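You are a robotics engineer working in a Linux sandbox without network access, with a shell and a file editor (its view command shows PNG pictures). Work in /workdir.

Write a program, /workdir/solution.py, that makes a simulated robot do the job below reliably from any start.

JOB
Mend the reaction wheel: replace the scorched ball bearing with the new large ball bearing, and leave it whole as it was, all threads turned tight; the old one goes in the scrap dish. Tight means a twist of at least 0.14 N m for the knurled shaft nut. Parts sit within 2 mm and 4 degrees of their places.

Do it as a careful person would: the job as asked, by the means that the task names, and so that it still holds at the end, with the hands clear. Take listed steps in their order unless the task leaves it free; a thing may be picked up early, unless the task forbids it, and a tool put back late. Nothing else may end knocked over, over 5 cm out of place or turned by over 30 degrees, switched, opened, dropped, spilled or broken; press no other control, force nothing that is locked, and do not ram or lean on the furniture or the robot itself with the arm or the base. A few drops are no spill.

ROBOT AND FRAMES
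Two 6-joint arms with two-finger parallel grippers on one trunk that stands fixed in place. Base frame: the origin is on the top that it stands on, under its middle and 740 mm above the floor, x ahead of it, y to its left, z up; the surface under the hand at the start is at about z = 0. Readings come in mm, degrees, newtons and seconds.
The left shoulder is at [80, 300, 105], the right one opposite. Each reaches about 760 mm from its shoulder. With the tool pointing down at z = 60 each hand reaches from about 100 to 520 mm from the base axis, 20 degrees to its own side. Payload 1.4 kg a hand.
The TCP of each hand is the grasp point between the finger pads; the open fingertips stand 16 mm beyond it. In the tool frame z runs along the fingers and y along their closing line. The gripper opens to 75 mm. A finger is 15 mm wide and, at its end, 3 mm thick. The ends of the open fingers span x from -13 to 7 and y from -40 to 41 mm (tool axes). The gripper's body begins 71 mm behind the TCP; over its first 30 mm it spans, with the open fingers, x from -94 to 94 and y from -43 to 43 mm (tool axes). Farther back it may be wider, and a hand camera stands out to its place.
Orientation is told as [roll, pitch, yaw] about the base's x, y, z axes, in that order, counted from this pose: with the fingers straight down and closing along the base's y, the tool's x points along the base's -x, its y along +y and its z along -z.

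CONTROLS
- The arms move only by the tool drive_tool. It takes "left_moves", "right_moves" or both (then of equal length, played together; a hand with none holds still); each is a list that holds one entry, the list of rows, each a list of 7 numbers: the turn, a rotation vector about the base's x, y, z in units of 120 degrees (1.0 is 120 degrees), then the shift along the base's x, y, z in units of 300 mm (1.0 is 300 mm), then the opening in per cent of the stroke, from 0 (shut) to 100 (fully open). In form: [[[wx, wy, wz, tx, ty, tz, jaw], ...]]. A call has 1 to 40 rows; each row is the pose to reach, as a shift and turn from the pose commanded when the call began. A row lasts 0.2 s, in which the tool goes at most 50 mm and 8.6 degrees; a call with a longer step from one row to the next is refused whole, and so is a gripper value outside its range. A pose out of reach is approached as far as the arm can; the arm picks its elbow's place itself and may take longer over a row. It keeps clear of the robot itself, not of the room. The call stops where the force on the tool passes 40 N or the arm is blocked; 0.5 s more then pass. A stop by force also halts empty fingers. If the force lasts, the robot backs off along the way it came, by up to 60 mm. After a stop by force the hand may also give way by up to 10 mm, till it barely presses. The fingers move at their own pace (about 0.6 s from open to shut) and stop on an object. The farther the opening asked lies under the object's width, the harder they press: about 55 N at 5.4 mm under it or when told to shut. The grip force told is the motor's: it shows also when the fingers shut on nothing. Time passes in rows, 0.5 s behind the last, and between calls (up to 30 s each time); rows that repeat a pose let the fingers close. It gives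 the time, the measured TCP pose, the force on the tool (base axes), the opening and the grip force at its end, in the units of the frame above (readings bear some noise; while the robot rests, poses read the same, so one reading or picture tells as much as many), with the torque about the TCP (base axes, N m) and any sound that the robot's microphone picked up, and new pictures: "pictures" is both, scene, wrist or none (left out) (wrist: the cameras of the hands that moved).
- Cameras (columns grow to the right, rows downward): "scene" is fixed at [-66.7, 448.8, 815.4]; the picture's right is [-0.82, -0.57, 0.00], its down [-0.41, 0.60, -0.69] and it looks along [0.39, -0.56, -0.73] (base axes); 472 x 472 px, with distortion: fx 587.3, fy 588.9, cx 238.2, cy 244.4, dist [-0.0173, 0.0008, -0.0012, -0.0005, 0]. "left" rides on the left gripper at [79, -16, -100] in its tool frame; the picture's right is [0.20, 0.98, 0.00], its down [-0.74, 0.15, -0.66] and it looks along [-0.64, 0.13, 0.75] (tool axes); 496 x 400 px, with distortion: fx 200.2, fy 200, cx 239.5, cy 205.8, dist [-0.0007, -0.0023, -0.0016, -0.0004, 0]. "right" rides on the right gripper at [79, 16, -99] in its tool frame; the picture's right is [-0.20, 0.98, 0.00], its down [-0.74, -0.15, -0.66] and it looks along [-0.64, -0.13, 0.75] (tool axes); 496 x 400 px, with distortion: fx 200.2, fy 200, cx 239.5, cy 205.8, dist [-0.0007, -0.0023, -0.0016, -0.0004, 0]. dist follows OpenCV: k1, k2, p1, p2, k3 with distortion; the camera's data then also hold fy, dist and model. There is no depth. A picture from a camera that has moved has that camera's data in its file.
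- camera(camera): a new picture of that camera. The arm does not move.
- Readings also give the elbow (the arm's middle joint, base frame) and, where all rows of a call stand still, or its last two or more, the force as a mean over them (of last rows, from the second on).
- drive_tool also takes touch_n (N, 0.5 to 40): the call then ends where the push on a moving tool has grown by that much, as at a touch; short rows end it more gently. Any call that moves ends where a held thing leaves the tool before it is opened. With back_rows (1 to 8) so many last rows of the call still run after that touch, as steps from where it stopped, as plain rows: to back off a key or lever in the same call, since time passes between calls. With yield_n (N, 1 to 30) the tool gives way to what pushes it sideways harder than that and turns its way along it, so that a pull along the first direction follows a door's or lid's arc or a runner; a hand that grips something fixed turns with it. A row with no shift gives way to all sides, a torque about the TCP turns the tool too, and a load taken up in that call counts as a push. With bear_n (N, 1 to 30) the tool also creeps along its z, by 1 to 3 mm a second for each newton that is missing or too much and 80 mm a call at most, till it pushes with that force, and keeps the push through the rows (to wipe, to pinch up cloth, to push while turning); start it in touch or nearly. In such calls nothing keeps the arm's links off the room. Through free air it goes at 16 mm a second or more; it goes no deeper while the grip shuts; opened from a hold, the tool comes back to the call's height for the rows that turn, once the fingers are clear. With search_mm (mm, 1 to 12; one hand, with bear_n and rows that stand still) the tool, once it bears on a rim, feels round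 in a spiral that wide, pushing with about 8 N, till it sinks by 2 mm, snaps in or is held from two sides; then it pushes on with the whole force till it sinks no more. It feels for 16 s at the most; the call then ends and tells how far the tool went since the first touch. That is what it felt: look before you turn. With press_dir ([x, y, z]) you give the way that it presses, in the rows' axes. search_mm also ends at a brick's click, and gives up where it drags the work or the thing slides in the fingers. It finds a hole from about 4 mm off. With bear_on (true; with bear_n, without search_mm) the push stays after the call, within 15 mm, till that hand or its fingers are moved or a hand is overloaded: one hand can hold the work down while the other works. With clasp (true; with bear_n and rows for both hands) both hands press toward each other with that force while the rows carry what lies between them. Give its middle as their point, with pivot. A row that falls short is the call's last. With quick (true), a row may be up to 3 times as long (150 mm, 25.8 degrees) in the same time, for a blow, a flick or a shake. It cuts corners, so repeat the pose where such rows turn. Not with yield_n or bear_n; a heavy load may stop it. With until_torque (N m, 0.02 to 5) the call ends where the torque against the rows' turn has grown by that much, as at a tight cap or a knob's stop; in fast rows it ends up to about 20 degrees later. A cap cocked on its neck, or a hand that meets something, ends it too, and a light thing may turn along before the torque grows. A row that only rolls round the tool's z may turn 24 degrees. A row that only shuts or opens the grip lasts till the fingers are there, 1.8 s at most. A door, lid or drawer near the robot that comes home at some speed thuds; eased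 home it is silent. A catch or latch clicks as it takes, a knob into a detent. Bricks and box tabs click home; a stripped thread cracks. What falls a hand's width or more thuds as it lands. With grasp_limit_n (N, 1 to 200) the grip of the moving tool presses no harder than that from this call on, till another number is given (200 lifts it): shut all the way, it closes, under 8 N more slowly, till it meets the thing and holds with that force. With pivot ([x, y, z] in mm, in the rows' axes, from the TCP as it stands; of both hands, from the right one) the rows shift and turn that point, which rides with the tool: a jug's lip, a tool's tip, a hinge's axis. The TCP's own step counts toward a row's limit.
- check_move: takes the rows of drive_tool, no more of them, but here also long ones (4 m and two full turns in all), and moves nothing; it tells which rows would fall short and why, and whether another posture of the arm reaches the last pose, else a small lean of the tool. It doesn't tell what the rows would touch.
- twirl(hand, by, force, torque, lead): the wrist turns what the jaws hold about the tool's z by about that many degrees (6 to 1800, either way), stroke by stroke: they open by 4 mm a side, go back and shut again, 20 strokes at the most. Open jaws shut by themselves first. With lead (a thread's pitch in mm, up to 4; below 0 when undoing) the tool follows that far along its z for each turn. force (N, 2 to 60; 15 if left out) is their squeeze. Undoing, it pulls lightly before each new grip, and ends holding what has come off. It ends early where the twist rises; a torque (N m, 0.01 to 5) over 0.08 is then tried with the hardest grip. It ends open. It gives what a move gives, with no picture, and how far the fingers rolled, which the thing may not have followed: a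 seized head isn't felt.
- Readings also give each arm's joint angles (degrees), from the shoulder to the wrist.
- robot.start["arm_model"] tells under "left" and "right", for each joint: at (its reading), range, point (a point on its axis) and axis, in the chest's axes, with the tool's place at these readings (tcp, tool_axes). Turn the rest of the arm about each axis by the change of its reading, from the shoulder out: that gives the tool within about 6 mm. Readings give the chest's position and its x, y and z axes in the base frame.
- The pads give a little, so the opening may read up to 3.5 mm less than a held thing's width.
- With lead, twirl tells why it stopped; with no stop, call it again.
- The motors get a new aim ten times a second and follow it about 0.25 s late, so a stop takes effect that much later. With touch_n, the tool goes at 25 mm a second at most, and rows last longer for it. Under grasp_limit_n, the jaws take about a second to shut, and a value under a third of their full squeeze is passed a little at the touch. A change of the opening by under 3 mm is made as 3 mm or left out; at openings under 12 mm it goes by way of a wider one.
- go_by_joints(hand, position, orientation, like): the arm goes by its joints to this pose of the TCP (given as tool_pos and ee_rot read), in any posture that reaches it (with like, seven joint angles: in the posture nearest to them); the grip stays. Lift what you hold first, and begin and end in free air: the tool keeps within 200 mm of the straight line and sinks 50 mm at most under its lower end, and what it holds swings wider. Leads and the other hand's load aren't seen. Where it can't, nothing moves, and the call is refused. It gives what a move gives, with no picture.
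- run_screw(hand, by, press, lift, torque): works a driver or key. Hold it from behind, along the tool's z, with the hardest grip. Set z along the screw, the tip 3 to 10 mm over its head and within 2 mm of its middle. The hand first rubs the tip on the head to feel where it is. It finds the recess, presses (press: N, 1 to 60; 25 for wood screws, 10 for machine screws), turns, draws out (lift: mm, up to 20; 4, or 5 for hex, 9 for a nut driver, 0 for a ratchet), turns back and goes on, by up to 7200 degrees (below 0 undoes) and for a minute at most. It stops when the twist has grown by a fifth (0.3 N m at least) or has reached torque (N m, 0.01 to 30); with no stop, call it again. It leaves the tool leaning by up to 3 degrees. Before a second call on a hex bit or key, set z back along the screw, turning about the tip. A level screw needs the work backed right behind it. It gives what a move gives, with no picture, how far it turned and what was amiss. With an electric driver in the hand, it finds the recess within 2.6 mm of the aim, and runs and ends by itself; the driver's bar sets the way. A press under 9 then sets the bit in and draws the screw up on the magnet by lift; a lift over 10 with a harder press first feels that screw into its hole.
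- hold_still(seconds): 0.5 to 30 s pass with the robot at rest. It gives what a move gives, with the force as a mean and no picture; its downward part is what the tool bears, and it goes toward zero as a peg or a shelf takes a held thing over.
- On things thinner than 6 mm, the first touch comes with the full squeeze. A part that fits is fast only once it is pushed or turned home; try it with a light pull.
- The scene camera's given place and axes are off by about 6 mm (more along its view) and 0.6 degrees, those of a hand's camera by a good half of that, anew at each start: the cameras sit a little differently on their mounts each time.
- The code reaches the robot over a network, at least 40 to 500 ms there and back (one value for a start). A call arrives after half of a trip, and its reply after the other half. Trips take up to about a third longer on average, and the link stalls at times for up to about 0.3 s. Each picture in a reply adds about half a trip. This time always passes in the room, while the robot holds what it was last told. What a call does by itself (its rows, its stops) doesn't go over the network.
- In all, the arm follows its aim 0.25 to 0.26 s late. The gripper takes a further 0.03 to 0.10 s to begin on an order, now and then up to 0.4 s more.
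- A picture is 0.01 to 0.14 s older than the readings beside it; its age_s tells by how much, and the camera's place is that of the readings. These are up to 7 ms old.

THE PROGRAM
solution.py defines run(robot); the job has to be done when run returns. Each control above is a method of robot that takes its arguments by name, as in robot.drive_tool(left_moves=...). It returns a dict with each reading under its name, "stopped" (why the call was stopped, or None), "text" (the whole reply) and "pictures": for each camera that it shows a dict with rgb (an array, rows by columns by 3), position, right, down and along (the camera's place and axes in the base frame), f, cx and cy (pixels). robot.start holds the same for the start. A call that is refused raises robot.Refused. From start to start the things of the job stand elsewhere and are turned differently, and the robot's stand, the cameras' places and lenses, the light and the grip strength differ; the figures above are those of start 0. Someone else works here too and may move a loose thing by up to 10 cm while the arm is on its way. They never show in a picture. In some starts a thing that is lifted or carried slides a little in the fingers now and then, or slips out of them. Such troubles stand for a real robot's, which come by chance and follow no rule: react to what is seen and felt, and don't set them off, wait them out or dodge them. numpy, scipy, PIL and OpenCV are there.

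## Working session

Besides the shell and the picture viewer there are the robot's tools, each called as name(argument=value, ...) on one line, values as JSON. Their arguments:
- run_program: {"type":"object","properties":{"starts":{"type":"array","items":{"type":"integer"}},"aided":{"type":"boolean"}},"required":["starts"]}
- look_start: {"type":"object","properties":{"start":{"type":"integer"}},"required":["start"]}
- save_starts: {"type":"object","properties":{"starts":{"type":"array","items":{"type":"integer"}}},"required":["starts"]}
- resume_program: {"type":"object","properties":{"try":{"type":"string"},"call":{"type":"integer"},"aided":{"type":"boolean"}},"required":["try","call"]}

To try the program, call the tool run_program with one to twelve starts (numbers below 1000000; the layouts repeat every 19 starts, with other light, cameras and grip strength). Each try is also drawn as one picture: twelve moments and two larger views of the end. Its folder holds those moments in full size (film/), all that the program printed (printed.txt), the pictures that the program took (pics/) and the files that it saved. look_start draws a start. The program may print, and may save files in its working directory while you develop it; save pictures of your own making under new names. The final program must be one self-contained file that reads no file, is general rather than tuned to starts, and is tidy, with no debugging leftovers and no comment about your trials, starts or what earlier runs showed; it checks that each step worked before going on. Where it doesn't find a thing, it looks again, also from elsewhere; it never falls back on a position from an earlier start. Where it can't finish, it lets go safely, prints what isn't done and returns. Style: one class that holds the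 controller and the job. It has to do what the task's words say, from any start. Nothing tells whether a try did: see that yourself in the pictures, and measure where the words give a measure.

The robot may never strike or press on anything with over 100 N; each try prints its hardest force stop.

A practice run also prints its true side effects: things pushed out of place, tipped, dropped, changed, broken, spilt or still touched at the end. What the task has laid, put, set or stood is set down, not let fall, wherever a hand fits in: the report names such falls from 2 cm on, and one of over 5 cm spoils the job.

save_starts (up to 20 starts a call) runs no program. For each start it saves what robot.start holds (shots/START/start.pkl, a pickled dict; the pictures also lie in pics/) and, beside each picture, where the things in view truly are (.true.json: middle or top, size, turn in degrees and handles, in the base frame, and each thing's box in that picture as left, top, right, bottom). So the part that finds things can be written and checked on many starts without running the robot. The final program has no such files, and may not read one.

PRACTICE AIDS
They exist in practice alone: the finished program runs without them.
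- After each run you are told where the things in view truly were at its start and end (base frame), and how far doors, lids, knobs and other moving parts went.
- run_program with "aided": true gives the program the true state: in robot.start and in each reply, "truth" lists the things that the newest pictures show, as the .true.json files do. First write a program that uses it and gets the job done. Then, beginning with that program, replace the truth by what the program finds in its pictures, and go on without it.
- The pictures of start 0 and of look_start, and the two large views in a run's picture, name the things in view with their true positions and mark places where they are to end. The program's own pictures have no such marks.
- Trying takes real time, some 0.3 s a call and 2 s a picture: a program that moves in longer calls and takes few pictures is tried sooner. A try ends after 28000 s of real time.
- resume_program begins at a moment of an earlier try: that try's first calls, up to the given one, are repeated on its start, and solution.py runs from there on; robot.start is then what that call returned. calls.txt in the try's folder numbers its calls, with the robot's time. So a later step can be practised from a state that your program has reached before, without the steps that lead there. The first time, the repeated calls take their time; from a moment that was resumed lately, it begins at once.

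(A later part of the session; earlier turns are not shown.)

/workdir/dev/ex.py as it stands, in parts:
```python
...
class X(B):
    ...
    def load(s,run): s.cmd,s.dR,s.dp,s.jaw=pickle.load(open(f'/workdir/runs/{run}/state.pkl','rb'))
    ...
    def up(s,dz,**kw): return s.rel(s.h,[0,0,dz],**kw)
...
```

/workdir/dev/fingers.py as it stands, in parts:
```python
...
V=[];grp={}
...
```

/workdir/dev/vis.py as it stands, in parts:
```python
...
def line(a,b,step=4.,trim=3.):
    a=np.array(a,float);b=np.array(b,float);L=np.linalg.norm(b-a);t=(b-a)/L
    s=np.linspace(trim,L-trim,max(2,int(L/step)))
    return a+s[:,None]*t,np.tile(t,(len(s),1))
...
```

View /tmp/m.png

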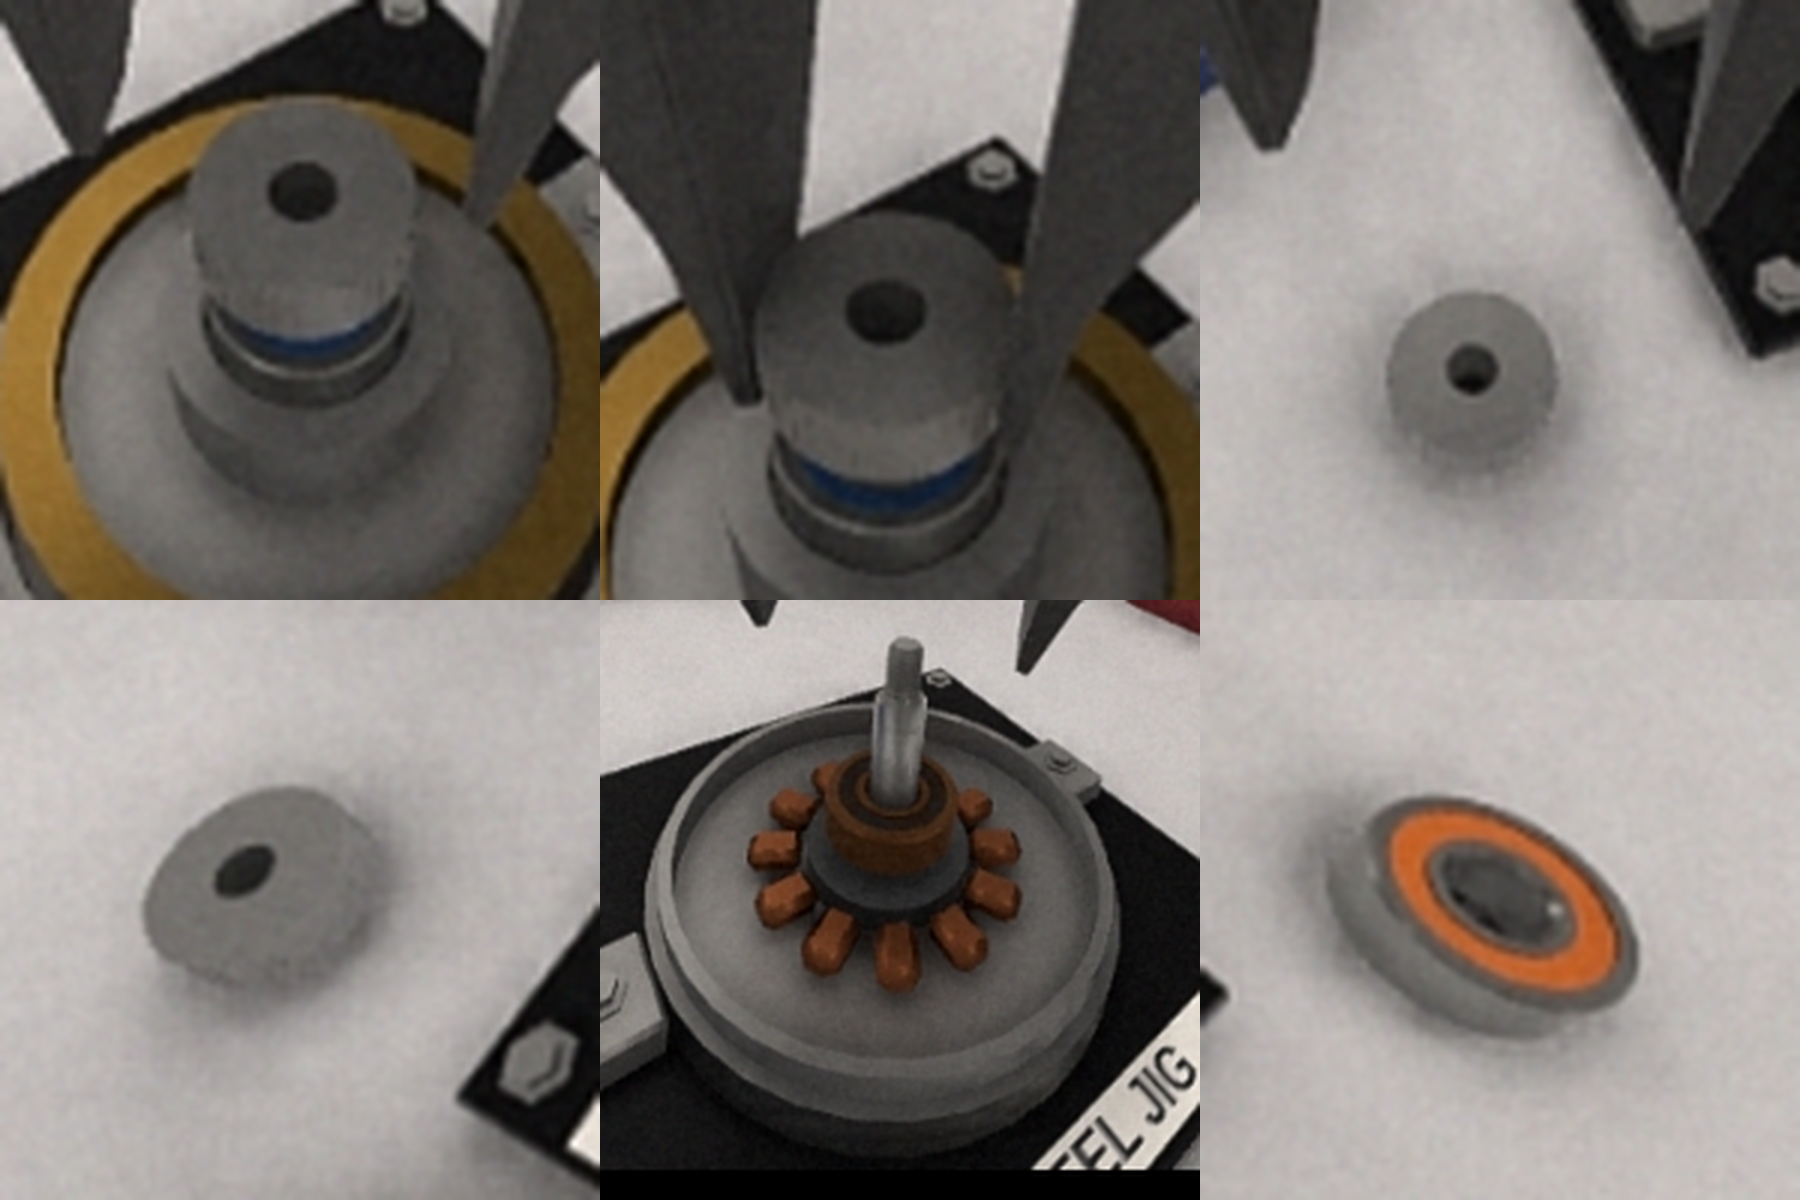

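```bash
cd /workdir; mkdir -p dev/old; mv dev/ba.py dev/ex.py dev/fingers.py dev/base.py dev/stiff.py dev/vis.py dev/kin.py dev/old/; cat > dev/p0_head.py <<'E'
"""Mend the reaction wheel: swap its scorched ball bearing for the new one.

Lengths are in mm, angles in degrees, forces in N. A pose is a 4 x 4 matrix in the base frame, and
a twist is a shift and a rotation vector about the pose's own origin, both along the base's axes.
"""
from types import SimpleNamespace

import cv2
import numpy as np
from scipy import ndimage
from scipy.spatial.transform import Rotation

UP = np.array([0.0, 0.0, 1.0])
DOWN = np.diag([-1.0, 1.0, -1.0])

# Joints: spring rate in N mm per degree, and the lag in degrees that friction causes.
STIFFNESS = np.array([1400.0, 1400.0, 1400.0, 175.0, 175.0, 87.0])
FRICTION = np.array([0.3, 0.7, 0.6, 0.3, 0.4, 0.5])

# Hand, in tool axes. A finger's y counts outward from its pad.
FINGER_EDGE = np.array([[-32.9, 0, -20], [-6.06, 0, 16], [7, 0, 16], [7, 2.72, 16],
                        [7, 7.5, -11.2], [7, 23.7, -50]])
FINGER_SECTIONS = [(16, -6.1, 2.8), (-11.2, -26.4, 7.5), (-60, -63, 28)]  # z, least x, thickness
BODY = [(-94, 14), (-52, 52), (-190, -60)]
CAMERA_BODY = [(55, 105), (-38, 38), (-135, -76)]
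PAD_MIDDLE = np.array([-1.0, 0.0, 10.0])

# Weights on linear red, green and blue that bring a colour out.
LIGHT = np.array([1, 1, 1], np.float32) / 3
WARM = np.array([1, 0, -1], np.float32)
BLUE = -WARM

# profile: (height, radius) from the foot up. seat: height of the foot in the whole wheel.
# toe: height of the fingertips over the foot in a grip. width: the diameter that is gripped.
# rings: (height, radius, side) of round edges; side is 1 where the channel rises outward.
# rim: the same side for the part's silhouette, 0 if that isn't used.
PARTS = {
    'cover': SimpleNamespace(
        profile=[(0, 56.5), (30, 56.5), (42, 50), (72, 21)], seat=18, toe=73.5, width=30, top=86,
        weight=2.5, channel=BLUE, step=0.04, rings=[], rim=-1),
    'nut': SimpleNamespace(
        profile=[(0, 14), (14, 14)], seat=65, toe=3, width=28, top=14,
        weight=0.5, channel=LIGHT, step=0.03, rings=[(14, 4.2, 1)], rim=1),
    'small bearing': SimpleNamespace(
        profile=[(0, 14), (10, 14)], seat=54, toe=1, width=28, top=10,
        weight=0.3, channel=BLUE, step=0.04, rings=[(10, 8, 1), (10, 12, -1)], rim=0),
    'flywheel': SimpleNamespace(
        profile=[(0, 47), (14, 47), (29, 21.5)], seat=27, toe=13, width=43, top=37,
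        weight=4.3, channel=WARM, step=0.05, rings=[(14, 38, 1), (14, 47, -1)], rim=0),
    'old bearing': SimpleNamespace(
        profile=[(0, 16), (10, 16)], seat=26, toe=1, width=32, top=10,
        weight=0.4, channel=WARM, step=0.02, rings=[], rim=-1),
    'new bearing': SimpleNamespace(
        profile=[(0, 16), (10, 16)], seat=26, toe=1, width=32, top=10,
        weight=0.4, channel=WARM, step=0.12, rings=[(10, 8.5, 1), (10, 13.7, -1)], rim=0),
}
PLATE = np.array([[75.0, -80], [75, 80], [-75, 80], [-75, -80]])
LABEL = np.array([[-61.5, -60], [-72.3, -60], [-72.3, 60], [-61.5, 60]])
PLATE_TOP = 8.0
TRAY = [(8, 57), (24, 57), (36, 16), (76, 5)]
SHAFT_TIP = 75.0


def turn(vector):
    return cv2.Rodrigues(np.radians(np.asarray(vector, float)))[0]


def pose(position, rotation=np.eye(3)):
    result = np.eye(4)
    result[:3, :3], result[:3, 3] = rotation, position
    return result


def carry(frame, points):
    return np.asarray(points, float) @ frame[:3, :3].T + frame[:3, 3]


def nudge(frame, twist):
    return pose(frame[:3, 3] + twist[:3], turn(twist[3:]) @ frame[:3, :3])


def gap(goal, frame):
    """The twist that takes frame to goal."""
    spin = Rotation.from_matrix(goal[:3, :3] @ frame[:3, :3].T).as_rotvec(degrees=True)
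    return np.r_[goal[:3, 3] - frame[:3, 3], spin]


def unit(vectors):
    return vectors / (np.linalg.norm(vectors, axis=-1, keepdims=True) + 1e-12)


def circle(height, radius, count=64):
    angles = np.arange(count) * 2 * np.pi / count
    return np.c_[radius * np.cos(angles), radius * np.sin(angles), np.full(count, float(height))]


def solid(profile):
    return np.vstack([circle(height, radius) for height, radius in profile])


def box(spans):
    return np.array(np.meshgrid(*spans), float).reshape(3, -1).T


def stroke(start, end, count):
    """Points along a straight edge, each with the edge's direction."""
    start, end = np.asarray(start, float), np.asarray(end, float)
    points = start + np.linspace(0.1, 0.9, count)[:, None] * (end - start)
    return np.c_[points, np.tile(unit(end - start), (count, 1))]


E
cat > dev/p1_arm.py <<'E'
class WheelMender:
    """One arm does the job. Its camera tells where the hand and the parts truly are."""

    def __init__(self, robot):
        self.robot = robot
        self.now = dict(robot.start)
        self.model = robot.start['arm_model']
        self.hand = 'left'
        self.held = None
        self.places = {}
        self.stack = ['old bearing', 'flywheel', 'small bearing', 'nut', 'cover']
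        self.learn_arm()

    # ---------------------------------------------------------------- the arm's model

    def learn_arm(self):
        model = self.model[self.hand]
        chest = pose(self.now['chest position'], np.transpose(self.now['chest axes']))
        self.moving = np.linalg.norm(model['axis'], axis=1) > 0.5
        self.home = np.array(model['at'])[self.moving]
        self.limits = np.array(model['range'])[self.moving] + [2.5, -2.5]
        self.points = carry(chest, model['point'])[self.moving]
        self.axes = unit(np.array(model['axis'])[self.moving] @ chest[:3, :3].T)
        tool_axes = Rotation.from_matrix(np.transpose(model['tool_axes'])).as_matrix()
        self.tool_home = chest @ pose(model['tcp'], tool_axes)
        self.column = self.points[0, :2]
        self.aim = self.read_pose(self.hand)
        self.jaw = self.now[self.hand + '_width']
        self.bias, self.lag = np.zeros(6), FRICTION.copy()
        self.force = np.zeros(3)
        # Unknowns: joint zeros, the hand's twist on its flange, a local rest, the jig's x, y, yaw.
        self.error = np.zeros(21)
        self.doubt = np.diag(np.square([1, 1, 1, 2.5, 2.5, 2.5] + [0.7] * 3 + [0.4] * 3
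                                       + [1] * 3 + [0.3] * 3 + [40, 40, 10]))
        self.mount = None
        self.read_joints()
        self.q_seen = self.q

    def read_pose(self, hand):
        spin = Rotation.from_euler('xyz', self.now[hand + '_ee_rot'], degrees=True).as_matrix()
        return pose(self.now[hand + '_tool_pos'], spin @ DOWN)

    def read_joints(self):
        """Joint angles from the tool's reading, which is finer than their own."""
        rough = np.array(self.now[self.hand + '_joint angles'])[self.moving]
        self.q = self.solve(self.read_pose(self.hand), rough, self.chain)[0]
        self.width = self.now[self.hand + '_width']

    def chain(self, q):
        """The tool's pose as the motors tell it, and its twist per degree of each joint."""
        frame, points, axes = np.eye(4), [], []
        for axis, point, angle in zip(self.axes, self.points, q - self.home):
            points.append(carry(frame, point))
            axes.append(frame[:3, :3] @ axis)
            spin = turn(axis * angle)
            frame = frame @ pose(point - spin @ point, spin)
        tool = frame @ self.tool_home
        return tool, np.c_[np.radians(np.cross(axes, tool[:3, 3] - points)), axes].T

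    def true_chain(self, q):
        tool, jacobian = self.chain(q + self.error[:6])
        mount = self.error[6:12].reshape(2, 3) @ tool[:3, :3].T
        return nudge(tool, mount.ravel() + self.error[12:18]), jacobian

    @property
    def tool(self):
        return self.true_chain(self.q)[0]

    @property
    def jig(self):
        return pose([*self.error[18:20], 0], turn(UP * self.error[20]))

    def solve(self, goal, q, chain=None):
        """Joint angles for a pose, and whether the arm can take them."""
        weight = np.array([1, 1, 1, 3.5, 3.5, 3.5])
        for _ in range(30):
            tool, jacobian = (chain or self.true_chain)(q)
            miss = gap(goal, tool) * weight
            if np.abs(miss).max() < 0.01:
                return q, bool(np.all((q > self.limits[:, 0]) & (q < self.limits[:, 1])))
            slope = jacobian * weight[:, None]
            step = np.linalg.solve(slope.T @ slope + 0.003 * np.eye(6), slope.T @ miss)
            q = q + step * min(1, 25 / np.abs(step).max())
        return q, False

    def bearing_of(self, point):
        """The direction of a point as seen from the arm's column."""
        return np.degrees(np.arctan2(point[1] - self.column[1], point[0] - self.column[0]))

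    def around(self, direction, distance, height):
        return np.r_[self.column, height] + turn(UP * direction)[:, 0] * distance

    def joints_for(self, goal):
        """Joint angles for a pose with the elbow up, or None if it is out of reach."""
        direction = self.bearing_of(goal[:3, 3])
        heading = turn(-UP * direction) @ goal[:3, 1]
        seed = np.array([self.home[0] + direction * self.axes[0, 2], 20, 95, 65, 90, 0])
        seed[5] = np.degrees(np.arctan2(-heading[0], heading[1]))
        q, good = self.solve(goal, seed)
        return q if good else None

    # ---------------------------------------------------------------- moving

    def call(self, control, **arguments):
        reply = getattr(self.robot, control)(**arguments)
        self.now.update({'pictures': {}, 'stopped': None, **reply})
        self.read_joints()
        return reply

    def drive(self, aims, **options):
        """Send commanded poses as rows; tell whether all of them were played."""
        while aims:
            batch, aims = aims[:40], aims[40:]
            twists = [gap(aim, self.aim) for aim in batch]
            rows = [[*(t[3:] / 120), *(t[:3] / 300), min(self.jaw / 0.75, 100.0)] for t in twists]
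            extra = dict(options, pictures='none') if aims else options
            reply = self.call('drive_tool', **{self.hand + '_moves': [np.array(rows).tolist()]},
                              **extra)
            if reply['stopped'] or any('out of reach' in key for key in reply):
                self.aim = self.read_pose(self.hand)
                return False
            self.aim = batch[-1]
        return True

    def between(self, start, end, share):
        """Joint angles part way along a path that swings evenly round the arm's column."""
        q = start + share * (end - start)
        ends = [self.true_chain(angles)[0][:3, 3] for angles in (start, end)]
        polar = np.array([[self.bearing_of(p), np.linalg.norm(p[:2] - self.column), p[2]]
                          for p in ends])
        goal = pose(self.around(*(polar[0] + share * (polar[1] - polar[0]))),
                    self.true_chain(q)[0][:3, :3])
        exact, good = self.solve(goal, q)
        return exact if good else q

    def go(self, *goals, push=0.0, speed=200.0, spin=35.0, free=True, **options):
        """Take the hand through true poses, bearing what it holds and pushing upward by push.

        The command leads each joint by its friction and by what its spring gives under the load.
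        After a move through free air, what is still missing corrects that lead.
        """
        path, lifts = [self.q], [self.force]
        force = UP * (push + (PARTS[self.held.name].weight if self.held else 0))
        for goal in goals:
            start, end = path[-1], self.solve(goal, path[-1])
            end = end[0] if end[1] else self.joints_for(goal)
            if end is None:
                raise RuntimeError('a place is out of reach')
            twist = gap(goal, self.true_chain(start)[0])
            swing = max(np.linalg.norm(twist[3:]), abs(end[5] - start[5]))
            seconds = 1.6 * max(np.linalg.norm(twist[:3]) / speed, swing / spin,
                                np.linalg.norm(force - lifts[-1]) / 30)
            count = max(int(np.ceil(seconds / 0.2)), 1)
            shares = (1 - np.cos(np.pi * np.arange(1, count + 1) / count)) / 2
            path += [self.between(start, end, share) for share in shares]
            lifts += [lifts[-1] + share * (force - lifts[-1]) for share in shares]

        def give(q, lift):
            return np.degrees(self.chain(q)[1][:3].T @ lift) / STIFFNESS

        lead = self.solve(self.aim, self.q, self.chain)[0] - self.q - give(self.q, self.force)
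        side = np.clip((lead - self.bias) / self.lag, -1, 1)
        aims = []
        for before, q, lift in zip(path, path[1:], lifts[1:]):
            side = np.clip(side + (q - before) / 0.05, -1, 1)
            angles = q + self.bias + side * self.lag + give(q, lift)
            aim = self.chain(np.clip(angles, *(self.limits + [-2, 2]).T))[0]
            last = aims[-1] if aims else self.aim
            twist = gap(aim, last)
            longest = 3 if options.get('quick') else 1
            count = int(max(np.linalg.norm(twist[:3]) / 48, np.linalg.norm(twist[3:]) / 8.3)
                        / longest) + 1
            aims += [nudge(last, twist * k / count) for k in range(1, count + 1)]
        self.force = force
        done = self.drive(aims, **options)
        if done and free:
            miss = np.clip(path[-1] - self.q, -0.6, 0.6) * (np.abs(side) > 0.99)
            self.bias += 0.45 * miss
            self.lag = np.clip(self.lag + 0.25 * side * miss, FRICTION / 2, FRICTION * 2)
        return done

    def set_jaw(self, width, **options):
        self.jaw = width
        return self.drive([self.aim], **options)

E
cat > dev/p2_eye.py <<'E'
    # ---------------------------------------------------------------- seeing

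    def snap(self):
        """The newest picture of the hand's camera, in linear light with the table as white."""
        if self.hand not in self.now['pictures']:
            self.call('camera', camera=self.hand)
        picture = self.now['pictures'].pop(self.hand)
        if self.mount is None:
            axes = np.transpose([picture['right'], picture['down'], picture['along']])
            self.mount = np.linalg.inv(self.read_pose(self.hand)) @ pose(
                picture['position'], Rotation.from_matrix(axes).as_matrix())
        image = (picture['rgb'].astype(np.float32) / 255) ** 2.2
        pixels = image[::4, ::4].reshape(-1, 3)
        light = pixels @ LIGHT
        white = np.median(pixels[light >= np.percentile(light, 75)], axis=0)
        return SimpleNamespace(
            image=image / white, q=self.q, width=self.width, held=self.held,
            matrix=np.array([[picture['f'], 0, picture['cx']],
                             [0, picture.get('fy', picture['f']), picture['cy']], [0, 0, 1]]),
            dist=np.array(picture.get('dist', np.zeros(5)), float))

    def orient(self, view):
        """Place a view's camera by the arm's model as it stands, and mask the hand in it."""
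        view.tool = self.true_chain(view.q)[0]
        view.camera = view.tool @ self.mount
        view.eye = view.camera[:3, 3]
        view.blind = self.shade(view, [carry(view.tool, c) for c in self.hand_pieces(view.width)])
        return view

    @staticmethod
    def hand_pieces(width):
        """Corners of convex pieces that make up the hand, in tool axes."""
        pieces = [box(BODY)]
        for side in (1, -1):
            sections = [box([(x, 7), (side * width / 2, side * (width / 2 + thick)), (z,)])
                        for z, x, thick in FINGER_SECTIONS]
            pieces += [np.vstack(pair) for pair in zip(sections, sections[1:])]
        return pieces

    @staticmethod
    def project(view, points):
        local = (np.asarray(points, float) - view.eye) @ view.camera[:3, :3]
        x, y = np.moveaxis(local[..., :2] / np.maximum(local[..., 2:], 1.0), -1, 0)
        k1, k2, p1, p2, k3 = view.dist
        r = np.minimum(x * x + y * y, 3.5)
        gain = 1 + r * (k1 + r * (k2 + r * k3))
        bent = np.stack([x * gain + 2 * p1 * x * y + p2 * (r + 2 * x * x),
                         y * gain + p1 * (r + 2 * y * y) + 2 * p2 * x * y], -1)
        return bent * np.diag(view.matrix)[:2] + view.matrix[:2, 2]

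    @staticmethod
    def ground(view, pixels, height):
        """Where the rays through pixels meet a level plane; far away for those that rise."""
        flat = cv2.undistortPoints(np.reshape(pixels, (-1, 1, 2)).astype(float), view.matrix,
                                   view.dist)[:, 0]
        rays = np.c_[flat, np.ones(len(flat))] @ view.camera[:3, :3].T
        return view.eye + rays * (height - view.eye[2]) / np.minimum(rays[:, 2:], -1e-3)

    def shade(self, view, pieces, margin=2):
        """A mask of what convex pieces cover in a view."""
        mask = np.zeros(view.image.shape[:2], np.uint8)
        for piece in pieces:
            corners = np.clip(self.project(view, piece), -3e4, 3e4).round().astype(np.int32)
            cv2.fillConvexPoly(mask, cv2.convexHull(corners), 1)
        return cv2.dilate(mask, np.ones((2 * margin + 1,) * 2, np.uint8))

    @staticmethod
    def sample(image, pixels, border=0.0, mode=cv2.INTER_LINEAR):
        grid = pixels.astype(np.float32).reshape(-1, pixels.shape[-2], 2)
        values = cv2.remap(image, grid, None, mode, borderValue=(border,) * 4)
        return values.reshape(pixels.shape[:-1] + image.shape[2:])

    def hides(self, mask, pixels):
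        inner = np.pad(mask[4:-4, 4:-4], 4, constant_values=1)
        return self.sample(inner, pixels, 1, cv2.INTER_NEAREST) > 0

    def trace(self, view, frame, outline):
        """An outline's points in the base frame and in the picture, with its normals there."""
        edges = outline(carry(np.linalg.inv(frame), view.eye))
        points = carry(frame, edges[:, :3])
        pixels = self.project(view, points)
        along = unit(self.project(view, carry(frame, edges[:, :3] + 0.2 * edges[:, 3:])) - pixels)
        return points, pixels, along[:, ::-1] * [-1, 1]

    def scan(self, view, frame, outline, plane, blind, shifts):
        """The one of these shifts that lays an outline on the strongest rising edges."""
        points, _, normals = self.trace(view, frame, outline)
        pixels = self.project(view, points + shifts[:, None])
        smooth = np.sqrt(np.maximum(cv2.GaussianBlur(plane, (0, 0), 0.8), 0) + 0.01)
        rise = self.sample(smooth, pixels + 1.5 * normals) - self.sample(smooth,
                                                                         pixels - 1.5 * normals)
        scores = (np.clip(rise, -0.1, 0.25) * ~self.hides(blind, pixels)).mean(axis=1)
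        return nudge(frame, np.r_[shifts[scores.argmax()], 0, 0, 0]), scores.max()

    def fit(self, view, frame, doubt, outline, plane, blind, is_edge, reaches=(4, 2.5, 1.5, 1.5)):
        """Move a pose till its outline lies on the picture's edges; doubt is its covariance."""
        twist, prior = np.zeros(6), np.linalg.inv(doubt)
        for reach in reaches:
            start = nudge(frame, twist)
            points, pixels, normals = self.trace(view, start, outline)
            steps = np.arange(-reach - 3, reach + 3.01, 0.5)
            across = pixels[:, None] + steps[:, None] * normals[:, None]
            along = (normals[:, ::-1] * [0.7, -0.7])[:, None]
            values = sum(self.sample(plane, across + k * along, mode=cv2.INTER_CUBIC)
                         for k in (-1, 0, 1)) / 3
            slope = ndimage.gaussian_filter1d(values, 1.5, axis=1, order=1)
            rows, peak = np.arange(len(points)), slope[:, 6:-6].argmax(axis=1) + 6
            a, b, c = (slope[rows, peak + k] for k in (-1, 0, 1))
            offset = steps[peak] + 0.25 * (a - c) / np.minimum(a - 2 * b + c, -1e-9)
            shown = ~self.hides(blind, pixels)
            good = shown & (b >= a) & (b >= c) & is_edge(values[rows, peak - 4],
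                                                         values[rows, peak + 4])
            pull = np.stack([((self.project(view, points + 0.05 * axis) - pixels) * normals).sum(1)
                             for axis in np.eye(3)], -1) / 0.05
            jacobian = np.c_[pull, np.radians(np.cross(points - start[:3, 3], pull))][good]
            offset, change = offset[good], np.zeros(6)
            for loose in (4, 2, 1, 1, 1):
                miss = offset - jacobian @ change
                weight = 1 / (0.3 ** 2 * (1 + (miss / (0.2 * reach * loose)) ** 2))
                known = jacobian.T @ (jacobian * weight[:, None]) + prior
                change = np.linalg.solve(known, jacobian.T @ (weight * offset) - prior @ twist)
            twist = twist + change
        count = int((np.abs(offset - jacobian @ change) < 0.5).sum())
        return SimpleNamespace(pose=nudge(frame, twist), doubt=np.linalg.inv(known), count=count,
                               share=count / max(shown.sum(), 1))

    def fit_fingers(self, view):
        """Find the camera's true place on the hand from the fingers' outlines."""
        edges = []
        for side in (1, -1):
            corners = (FINGER_EDGE + [0, view.width / 2, 0]) * [1, side, 1]
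            corners[-1] = corners[-2] + 0.65 * (corners[-1] - corners[-2])
            for start, end, count in zip(corners, corners[1:], (12, 3, 2, 8, 8)):
                edges.append(stroke(start, end, count) * [1, 1, 1, -side, -side, -side])
        edges = np.vstack(edges)
        self.orient(view)
        plane, blind = view.image @ LIGHT, np.zeros_like(view.blind)
        shifts = box([np.arange(-9, 9.1), np.arange(-9, 9.1), [0]]) @ view.camera[:3, :3].T
        rough = self.scan(view, view.tool, lambda eye: edges, plane, blind, shifts)[0]
        found = self.fit(view, rough, np.diag([25.0] * 3 + [1e-4] * 3), lambda eye: edges, plane,
                         blind, lambda low, high: (low < 0.35 * high) & (high > 0.2))
        return carry(np.linalg.inv(view.tool), found.pose[:3, 3]), found.count

    @staticmethod
    def jig_outline(eye):
        edges = []
        for start, end in zip(PLATE, np.roll(PLATE, -1, axis=0)):
            faces_eye = (start + end) @ (eye[:2] - start) > 0
            height = 0 if faces_eye else PLATE_TOP
            edges += [stroke([*a, height], [*b, height], 20) for a, b in
                      ((start, start + 0.55 * (end - start)), (start + 0.45 * (end - start), end))]
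        for start, end, count in zip(LABEL, np.roll(LABEL, -1, axis=0), (3, 30, 3, 30)):
            edges.append(stroke([*start, PLATE_TOP + 0.2], [*end, PLATE_TOP + 0.2], count))
        return np.vstack(edges)

    @staticmethod
    def part_outline(name, eye):
        part, edges = PARTS[name], []
        for height, radius, side in part.rings:
            points = circle(height, radius, int(20 + radius))
            edges.append(np.c_[points, side * unit(np.cross(UP, points))])
        if part.rim:
            points = solid(part.profile)
            ahead = unit(points.mean(axis=0) - eye)
            right = unit(np.cross(ahead, [0.3, 0.2, 1.0]))
            local = (points - eye) @ np.c_[right, np.cross(ahead, right), ahead]
            flat = (local[:, :2] / local[:, 2:]).astype(np.float32)
            hull = points[cv2.convexHull(flat, clockwise=True, returnPoints=False)[:, 0]]
            for start, end in zip(hull, np.roll(hull, -1, axis=0)):
                count = int(np.linalg.norm(end - start) / 4) + 1
                shares = (np.arange(count)[:, None] + 0.5) / count
                edges.append(np.c_[start + shares * (end - start),
                                   np.tile(part.rim * unit(end - start), (count, 1))])
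        return np.vstack(edges)

    def seat(self, name):
        return self.jig @ pose(UP * PARTS[name].seat)

    def fit_jig(self, view, reaches=(6, 3, 2, 1.5)):
        """Fit the jig's plate and label; also give the fit's slope along the unknowns."""
        self.orient(view)
        pieces = [carry(self.jig, solid(TRAY))]
        pieces += [carry(self.seat(name), solid(PARTS[name].profile)) for name in self.stack]
        if view.held:
            pieces.append(carry(view.tool @ view.held.pose, solid(PARTS[view.held.name].profile)))
        lever = np.eye(6)
        lever[:3, 3:] = np.radians(np.cross(np.eye(3), self.jig[:3, 3] - view.tool[:3, 3])).T
        hand = np.c_[self.true_chain(view.q)[1], np.kron(np.eye(2), view.tool[:3, :3]), np.eye(6)]
        slope = np.c_[-lever @ hand, np.eye(6)[:, [0, 1, 5]]]
        found = self.fit(view, self.jig, slope @ self.doubt @ slope.T, self.jig_outline,
                         view.image @ LIGHT, view.blind | self.shade(view, pieces, 3),
                         lambda low, high: (low < 0.12 * high) & (high > 0.2), reaches)
        return found, slope

    def register(self, view, reaches=(6, 3, 2, 1.5)):
        """Correct the arm's model by the jig in a view; tell whether the jig was seen."""
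        keep = np.ones(21)
        keep[12:18] = np.exp(-np.abs(view.q - self.q_seen).max() / 40)
        drift = (1 - keep[12] ** 2) * np.square([1] * 3 + [0.3] * 3)
        self.error *= keep
        self.doubt *= np.outer(keep, keep)
        self.doubt[12:18, 12:18] += np.diag(drift + np.square([0.3] * 3 + [0.1] * 3))
        self.q_seen = view.q
        found, slope = self.fit_jig(view, reaches)
        view.registered = found.count >= 30 and found.share > 0.45
        if view.registered:
            before = slope @ self.doubt @ slope.T
            gain = self.doubt @ slope.T @ np.linalg.inv(before)
            seen = np.linalg.inv(view.tool) @ found.pose
            for _ in range(3):
                self.error += gain @ gap(self.true_chain(view.q)[0] @ seen, self.jig)
            self.doubt += gain @ (found.doubt - before) @ gain.T
            self.orient(view)
        return view.registered

    def look(self):
        view = self.snap()
        self.register(view)
        return view

    def fit_part(self, view, name, frame, spread, span=0):
        """Fit a part near a pose; spread: its doubt sideways, in height and in tilt."""
        part = PARTS[name]
        plane = view.image @ part.channel

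        def outline(eye):
            return self.part_outline(name, eye)

        if span:
            steps = np.arange(-span, span + 0.1, 0.8)
            frame = self.scan(view, frame, outline, plane, view.blind, box([steps, steps, [0]]))[0]
        side, height, tilt = spread
        return self.fit(view, frame, np.diag(np.square([side, side, height, tilt, tilt, 0.01])),
                        outline, plane, view.blind, lambda low, high: high - low > part.step)

E
cat > dev/build.py <<'E'
import glob
def source(): return ''.join(open(f).read() for f in sorted(glob.glob('/workdir/dev/p[0-9]_*.py')))
if __name__=='__main__': open('/workdir/dev/job.py','w').write(source())
E
cat > dev/off.py <<'E'
import sys,pickle,types,copy; sys.path.insert(0,'/workdir/dev')
import build; open('/workdir/dev/job.py','w').write(build.source())
from job import *
np.set_printoptions(precision=2,suppress=True,linewidth=200)
def mender(s=0):
    st=pickle.load(open(f'/workdir/shots/{s}/start.pkl','rb'))
    return WheelMender(types.SimpleNamespace(start=st))
def feed(m,o):
    m.now.update(o); m.now['pictures']=dict(o['pictures']); m.read_joints(); return m.snap()
def draw(m,v,items,scale=2,crop=None,blind=True):
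    im=(np.clip(v.image*.6,0,1)**(1/2.2)*255).astype(np.uint8)
    if blind: im[(v.blind>0)&(cv2.erode(v.blind,np.ones((3,3)))==0)]=(0,200,200)
    im=cv2.resize(im,None,fx=scale,fy=scale,interpolation=cv2.INTER_CUBIC)
    for T,o in items:
        P,u,n=m.trace(v,T,o if callable(o) else (lambda e:m.part_outline(o,e)))
        for a,b in zip(u,n):
            a=(a+.5)*scale-.5; cv2.line(im,tuple(a.round().astype(int).tolist()),tuple((a+4*b).round().astype(int).tolist()),(0,255,0),1); cv2.circle(im,tuple(a.round().astype(int).tolist()),1,(255,0,0),-1)
    if crop is not None:
        c,h=crop; c=((m.project(v,c)+.5)*scale).astype(int); im=np.pad(im,((h,h),(h,h),(0,0)))[max(c[1],0):max(c[1],0)+2*h,max(c[0],0):max(c[0],0)+2*h]
    return im[::-1,::-1]
def sheet(ims,cols,out='/tmp/a.png'):
    h=max(i.shape[0] for i in ims); w=max(i.shape[1] for i in ims); W=np.zeros((h*((len(ims)+cols-1)//cols),w*cols,3),np.uint8)
    for k,i in enumerate(ims): W[h*(k//cols):h*(k//cols)+i.shape[0],w*(k%cols):w*(k%cols)+i.shape[1]]=i
    cv2.imwrite(out,W[...,::-1])
E
cat > /tmp/t1.py <<'E'
sys=__import__('sys'); sys.path.insert(0,'/workdir/dev')
from off import *
import time
for s in range(19):
    m=mender(s); v=m.snap(); d,n=m.fit_fingers(v); print(s,m.mount[:3,3],-d,n)
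m=mender(0); v=m.snap(); d,n=m.fit_fingers(v); m.mount[:3,3]-=d; m.error[18:20]=[266,75]
ims=[];V=[]
for run,stack in(('003',None),('004',['flywheel']),('011',['flywheel'])):
    L=pickle.load(open(f'/workdir/runs/{run}_start0/log.pkl','rb'))
    if stack: m.stack=stack
    for k,(t,o) in enumerate(L):
        if k and 'left' in o.get('pictures',{}):
            v=feed(m,o); t0=time.time(); T0=m.tool; j0=m.jig; ok=m.register(v,(14,10,6,3,2,1.5) if not V else (6,3,2,1.5)); f=m.fit_jig(v)[0]
            print(run,k,ok,f.count,round(f.share,2),'innov',gap(np.linalg.inv(m.jig)@m.tool,np.linalg.inv(j0)@T0),'rel',(np.linalg.inv(m.jig)@m.tool)[:3,3],'sd',np.sqrt(np.diag(f.doubt))[:4],'%.2fs'%(time.time()-t0))
            V.append((run,k,v,m.jig,o.get('truth')))
print(m.error,np.sqrt(np.diag(m.doubt)),sep='\n')
pickle.dump(V,open('/tmp/V.pkl','wb'))
sheet([draw(m,V[i][2],[(V[i][3],m.jig_outline)]) for i in(0,-12)],2)
E
python3 /tmp/t1.py
```

```text
0 [ 78.65 -16.63 -99.11] [-3.49 -1.08  0.84] 61
1 [ 79.59 -15.83 -98.87] [ 3.94 -3.    1.87] 60
2 [ 79.18 -17.4  -98.66] [-2.83  2.97 -2.19] 63
3 [ 78.67 -15.86 -99.01] [ 5.11 -2.56 -1.29] 62
4 [ 79.47 -15.88 -98.95] [-1.42  1.67  2.64] 49
5 [ 79.68 -16.63 -98.9 ] [-0.07 -3.47 -2.23] 54
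6 [ 78.29 -16.57 -99.08] [ 6.41 -0.57 -2.94] 62
7 [ 77.13 -16.61 -96.03] [ 8.32  2.19 -9.11] 63
8 [ 79.47 -15.93 -99.09] [ 0.46 -0.83  2.17] 51
9 [ 78.55 -16.66 -99.3 ] [0.06 2.64 5.52] 55
10 [ 78.42 -16.93 -98.97] [5.67 4.31 2.41] 56
11 [ 79.2  -17.16 -99.11] [1.6  2.02 0.12] 58
12 [ 79.52 -16.86 -98.98] [-2.51  0.6   2.64] 57
13 [ 79.69 -17.1  -98.99] [-1.53  1.78 -1.65] 50
14 [ 78.45 -16.73 -99.18] [ 2.47 -0.21  0.75] 59
15 [ 78.82 -17.14 -99.03] [ 2.79 -0.63 -4.89] 53
16 [ 79.35 -17.22 -98.84] [-1.45  2.71  1.88] 53
17 [ 79.29 -16.45 -99.04] [5.12 3.6  4.91] 58
18 [ 78.65 -15.75 -99.35] [ 5.45 -1.66 -0.32] 41
003 2 True 184 0.97 innov [0.35 2.77 0.99 2.59 0.55 0.5 ] rel [  3.85   8.27 151.29] sd [0.03 0.04 0.11 0.12] 0.02s
003 75 True 188 0.96 innov [-0.79 -0.18 -0.13  0.12  0.04 -0.48] rel [  2.65   6.2  147.4 ] sd [0.02 0.07 0.1  0.21] 0.02s
003 76 True 141 0.91 innov [0.42 0.08 0.21 0.22 0.16 0.02] rel [  2.13   5.81 147.27] sd [0.03 0.03 0.09 0.1 ] 0.02s
003 77 True 107 0.64 innov [-0.34  0.78 -0.95  0.18  0.1   0.47] rel [  6.2    8.75 148.89] sd [0.06 0.03 0.12 0.1 ] 0.01s
003 78 True 127 0.98 innov [-2.37 -0.94  0.6  -0.06  0.12 -0.74] rel [  1.35   6.16 185.43] sd [0.03 0.04 0.11 0.12] 0.01s
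003 79 True 69 0.9 innov [ 0.44  0.32  0.74 -0.03 -0.01 -0.03] rel [ 30.25 -23.11 189.2 ] sd [0.09 0.08 0.14 0.14] 0.01s
003 80 True 93 0.94 innov [ 2.23 -0.8   0.2  -0.04 -0.11  0.41] rel [ 61.17   5.37 151.68] sd [0.07 0.08 0.11 0.19] 0.01s
003 81 True 73 1.0 innov [ 0.5   2.22 -0.82  0.33  0.01  0.19] rel [ 62.51 -46.41 150.79] sd [0.07 0.14 0.25 0.2 ] 0.01s
003 82 True 119 0.73 innov [-0.07 -3.16  0.19 -0.69 -0.06 -0.11] rel [ 23.59  61.51 148.81] sd [0.04 0.05 0.11 0.11] 0.01s
003 83 True 181 0.99 innov [ 0.42  2.51 -0.09  0.38 -0.08  0.22] rel [  2.09  13.92 132.37] sd [0.02 0.03 0.09 0.11] 0.02s
003 84 True 62 1.0 innov [-1.21 -0.57  1.19 -0.2   0.51 -0.65] rel [ 40.22  45.85 223.13] sd [0.13 0.07 0.28 0.15] 0.02s
003 85 True 76 0.97 innov [ 0.57 -0.82  0.09  0.01 -0.25  0.16] rel [ 98.14   3.54 141.66] sd [0.05 0.13 0.15 0.25] 0.02s
004 3 True 159 0.81 innov [ 0.17  1.52 -0.94  0.01 -0.08  0.44] rel [  3.67   9.13 109.1 ] sd [0.02 0.03 0.08 0.14] 0.02s
004 4 True 159 0.82 innov [-1.02 -0.93 -0.02 -0.2  -0.02 -0.3 ] rel [ -2.75   3.1  108.11] sd [0.02 0.03 0.08 0.13] 0.01s
004 5 True 161 0.82 innov [ 0.39 -1.27 -0.66 -0.18 -0.24 -0.05] rel [ -2.76   3.   108.18] sd [0.02 0.03 0.08 0.13] 0.01s
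004 6 True 147 0.69 innov [-0.82  0.72  0.19  0.25  0.23  0.03] rel [  0.4    5.98 180.86] sd [0.03 0.04 0.17 0.16] 0.01s
004 7 True 124 0.67 innov [-0.91  0.12 -0.06  0.18  0.06 -0.12] rel [  1.57   6.   200.44] sd [0.03 0.04 0.14 0.16] 0.01s
004 10 True 53 1.0 innov [ 3.93 -0.51  1.34 -0.49 -0.3   0.38] rel [ 64.02 181.02  89.89] sd [0.58 0.52 1.17 0.21] 0.01s
004 12 True 71 0.99 innov [-0.68  1.9   1.29 -0.53  0.13 -0.24] rel [ 57.82 183.92 162.26] sd [0.18 0.22 0.46 0.13] 0.01s
004 13 True 214 0.97 innov [ 0.8  -0.49 -2.17  0.74 -0.18  0.36] rel [  3.66   9.1  150.54] sd [0.02 0.03 0.09 0.1 ] 0.01s
004 14 True 209 0.98 innov [ 0.31  0.28  0.08  0.18  0.16 -0.02] rel [  4.89   7.76 112.3 ] sd [0.02 0.03 0.07 0.08] 0.01s
004 15 True 200 0.96 innov [-0.45  0.07 -0.02 -0.09 -0.06 -0.43] rel [  3.36   7.47 107.76] sd [0.02 0.06 0.06 0.13] 0.01s
004 16 True 120 0.69 innov [ 0.26  0.24 -0.94  0.38  0.32  0.44] rel [  5.32  10.33 108.46] sd [0.05 0.02 0.07 0.07] 0.01s
004 17 True 145 0.96 innov [ 0.05 -1.22  0.78 -0.44 -0.2  -0.48] rel [ 32.07 -22.3  111.53] sd [0.04 0.05 0.06 0.1 ] 0.01s
004 18 True 76 0.72 innov [-1.82  1.28  0.32  0.79  0.05 -0.18] rel [  2.     8.73 103.27] sd [0.05 0.03 0.1  0.14] 0.01s
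004 19 True 108 0.63 innov [-0.28  0.66  0.05 -0.19 -0.15  0.24] rel [-37.33  49.69  76.14] sd [0.09 0.09 0.1  0.07] 0.01s
011 4 True 193 0.95 innov [ 1.88 -0.13 -0.27 -0.24 -0.1   0.37] rel [ -0.24   2.28 116.  ] sd [0.02 0.03 0.07 0.09] 0.02s
011 7 True 184 0.95 innov [ 0.48  0.22 -0.52  0.05  0.05 -0.05] rel [-0.54  1.21 89.28] sd [0.02 0.03 0.06 0.08] 0.01s
011 9 True 182 0.95 innov [-0.02  0.    0.07 -0.    0.02 -0.02] rel [ 0.23 -0.18 90.02] sd [0.02 0.03 0.06 0.07] 0.01s
011 15 True 165 0.98 innov [-0.52 -1.49  1.45 -0.56  0.07 -0.09] rel [-67.3  129.2  110.49] sd [0.08 0.11 0.15 0.08] 0.01s
011 17 True 190 0.97 innov [ 0.86  0.31 -0.92  0.34 -0.15  0.24] rel [  0.73  -1.25 105.63] sd [0.02 0.03 0.07 0.08] 0.01s
011 20 True 177 0.97 innov [-0.12  0.04 -0.49  0.11 -0.02 -0.29] rel [-1.55  2.28 56.81] sd [0.01 0.03 0.05 0.06] 0.01s
011 22 True 174 0.96 innov [-0.1   0.49  0.02  0.06  0.05  0.02] rel [-1.75  1.98 56.81] sd [0.01 0.03 0.05 0.06] 0.01s
011 24 True 175 0.96 innov [ 0.14 -0.82 -0.5  -0.11 -0.08  0.  ] rel [-1.71  1.94 56.86] sd [0.01 0.03 0.05 0.06] 0.01s
011 26 True 175 0.96 innov [-0.04 -0.04 -0.48  0.01  0.02  0.  ] rel [-1.74  1.98 56.89] sd [0.01 0.03 0.05 0.06] 0.01s
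011 28 True 176 0.96 innov [ 0.39  0.08 -0.24 -0.    0.01  0.01] rel [-1.72  1.95 57.37] sd [0.01 0.03 0.05 0.06] 0.01s
011 30 True 167 0.87 innov [-0.2  -0.16  0.33  0.01 -0.02 -0.02] rel [ 0.03  0.11 74.05] sd [0.01 0.03 0.06 0.08] 0.02s
011 32 True 160 0.83 innov [ 0.05  0.28  0.37 -0.01 -0.04 -0.  ] rel [ 0.41 -0.33 86.17] sd [0.02 0.03 0.06 0.1 ] 0.02s
011 34 True 161 0.82 innov [-0.37 -0.2  -0.24 -0.05 -0.03 -0.01] rel [ 0.96 -0.88 94.73] sd [0.02 0.03 0.07 0.11] 0.02s
011 36 True 158 0.75 innov [-0.46 -0.28  0.41 -0.03 -0.06  0.01] rel [  2.03  -2.03 136.46] sd [0.02 0.03 0.09 0.13] 0.02s
011 41 True 156 0.96 innov [-0.95  0.66 -0.17  0.39  0.2   0.12] rel [-136.97   56.44  112.63] sd [0.13 0.06 0.15 0.09] 0.01s
011 43 True 197 0.98 innov [ 0.74 -0.68  1.04 -0.25 -0.19 -0.27] rel [  0.69   1.4  110.19] sd [0.02 0.03 0.07 0.08] 0.01s
011 45 True 180 0.94 innov [-0.25  1.24 -0.18  0.06  0.15 -0.04] rel [-1.48  1.23 94.01] sd [0.02 0.04 0.07 0.09] 0.01s
011 47 True 82 0.8 innov [-0.74  1.41 -0.66  0.27 -0.13  0.21] rel [ 0.69  4.27 91.24] sd [0.06 0.03 0.09 0.13] 0.01s
011 49 True 86 0.51 innov [ 0.88  0.51 -0.25  0.03  0.15 -0.23] rel [-32.52  32.57  58.81] sd [0.17 0.25 0.14 0.09] 0.01s
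011 51 True 204 0.98 innov [-0.54 -2.97  0.68 -0.45 -0.21  0.2 ] rel [ -3.39   1.28 117.95] sd [0.02 0.03 0.08 0.09] 0.01s
[  0.23   0.01   0.46   2.16   1.06   0.47   0.28  -0.13  -0.9   -0.21  -0.14   0.04  -0.    -0.84  -0.35  -0.01  -0.4    0.02 259.54  80.81   0.  ]
[0.97 0.17 0.22 0.19 0.14 0.39 0.37 0.43 0.53 0.13 0.13 0.37 0.35 0.39 0.3  0.14 0.12 0.09 3.75 3.44 0.98]
```

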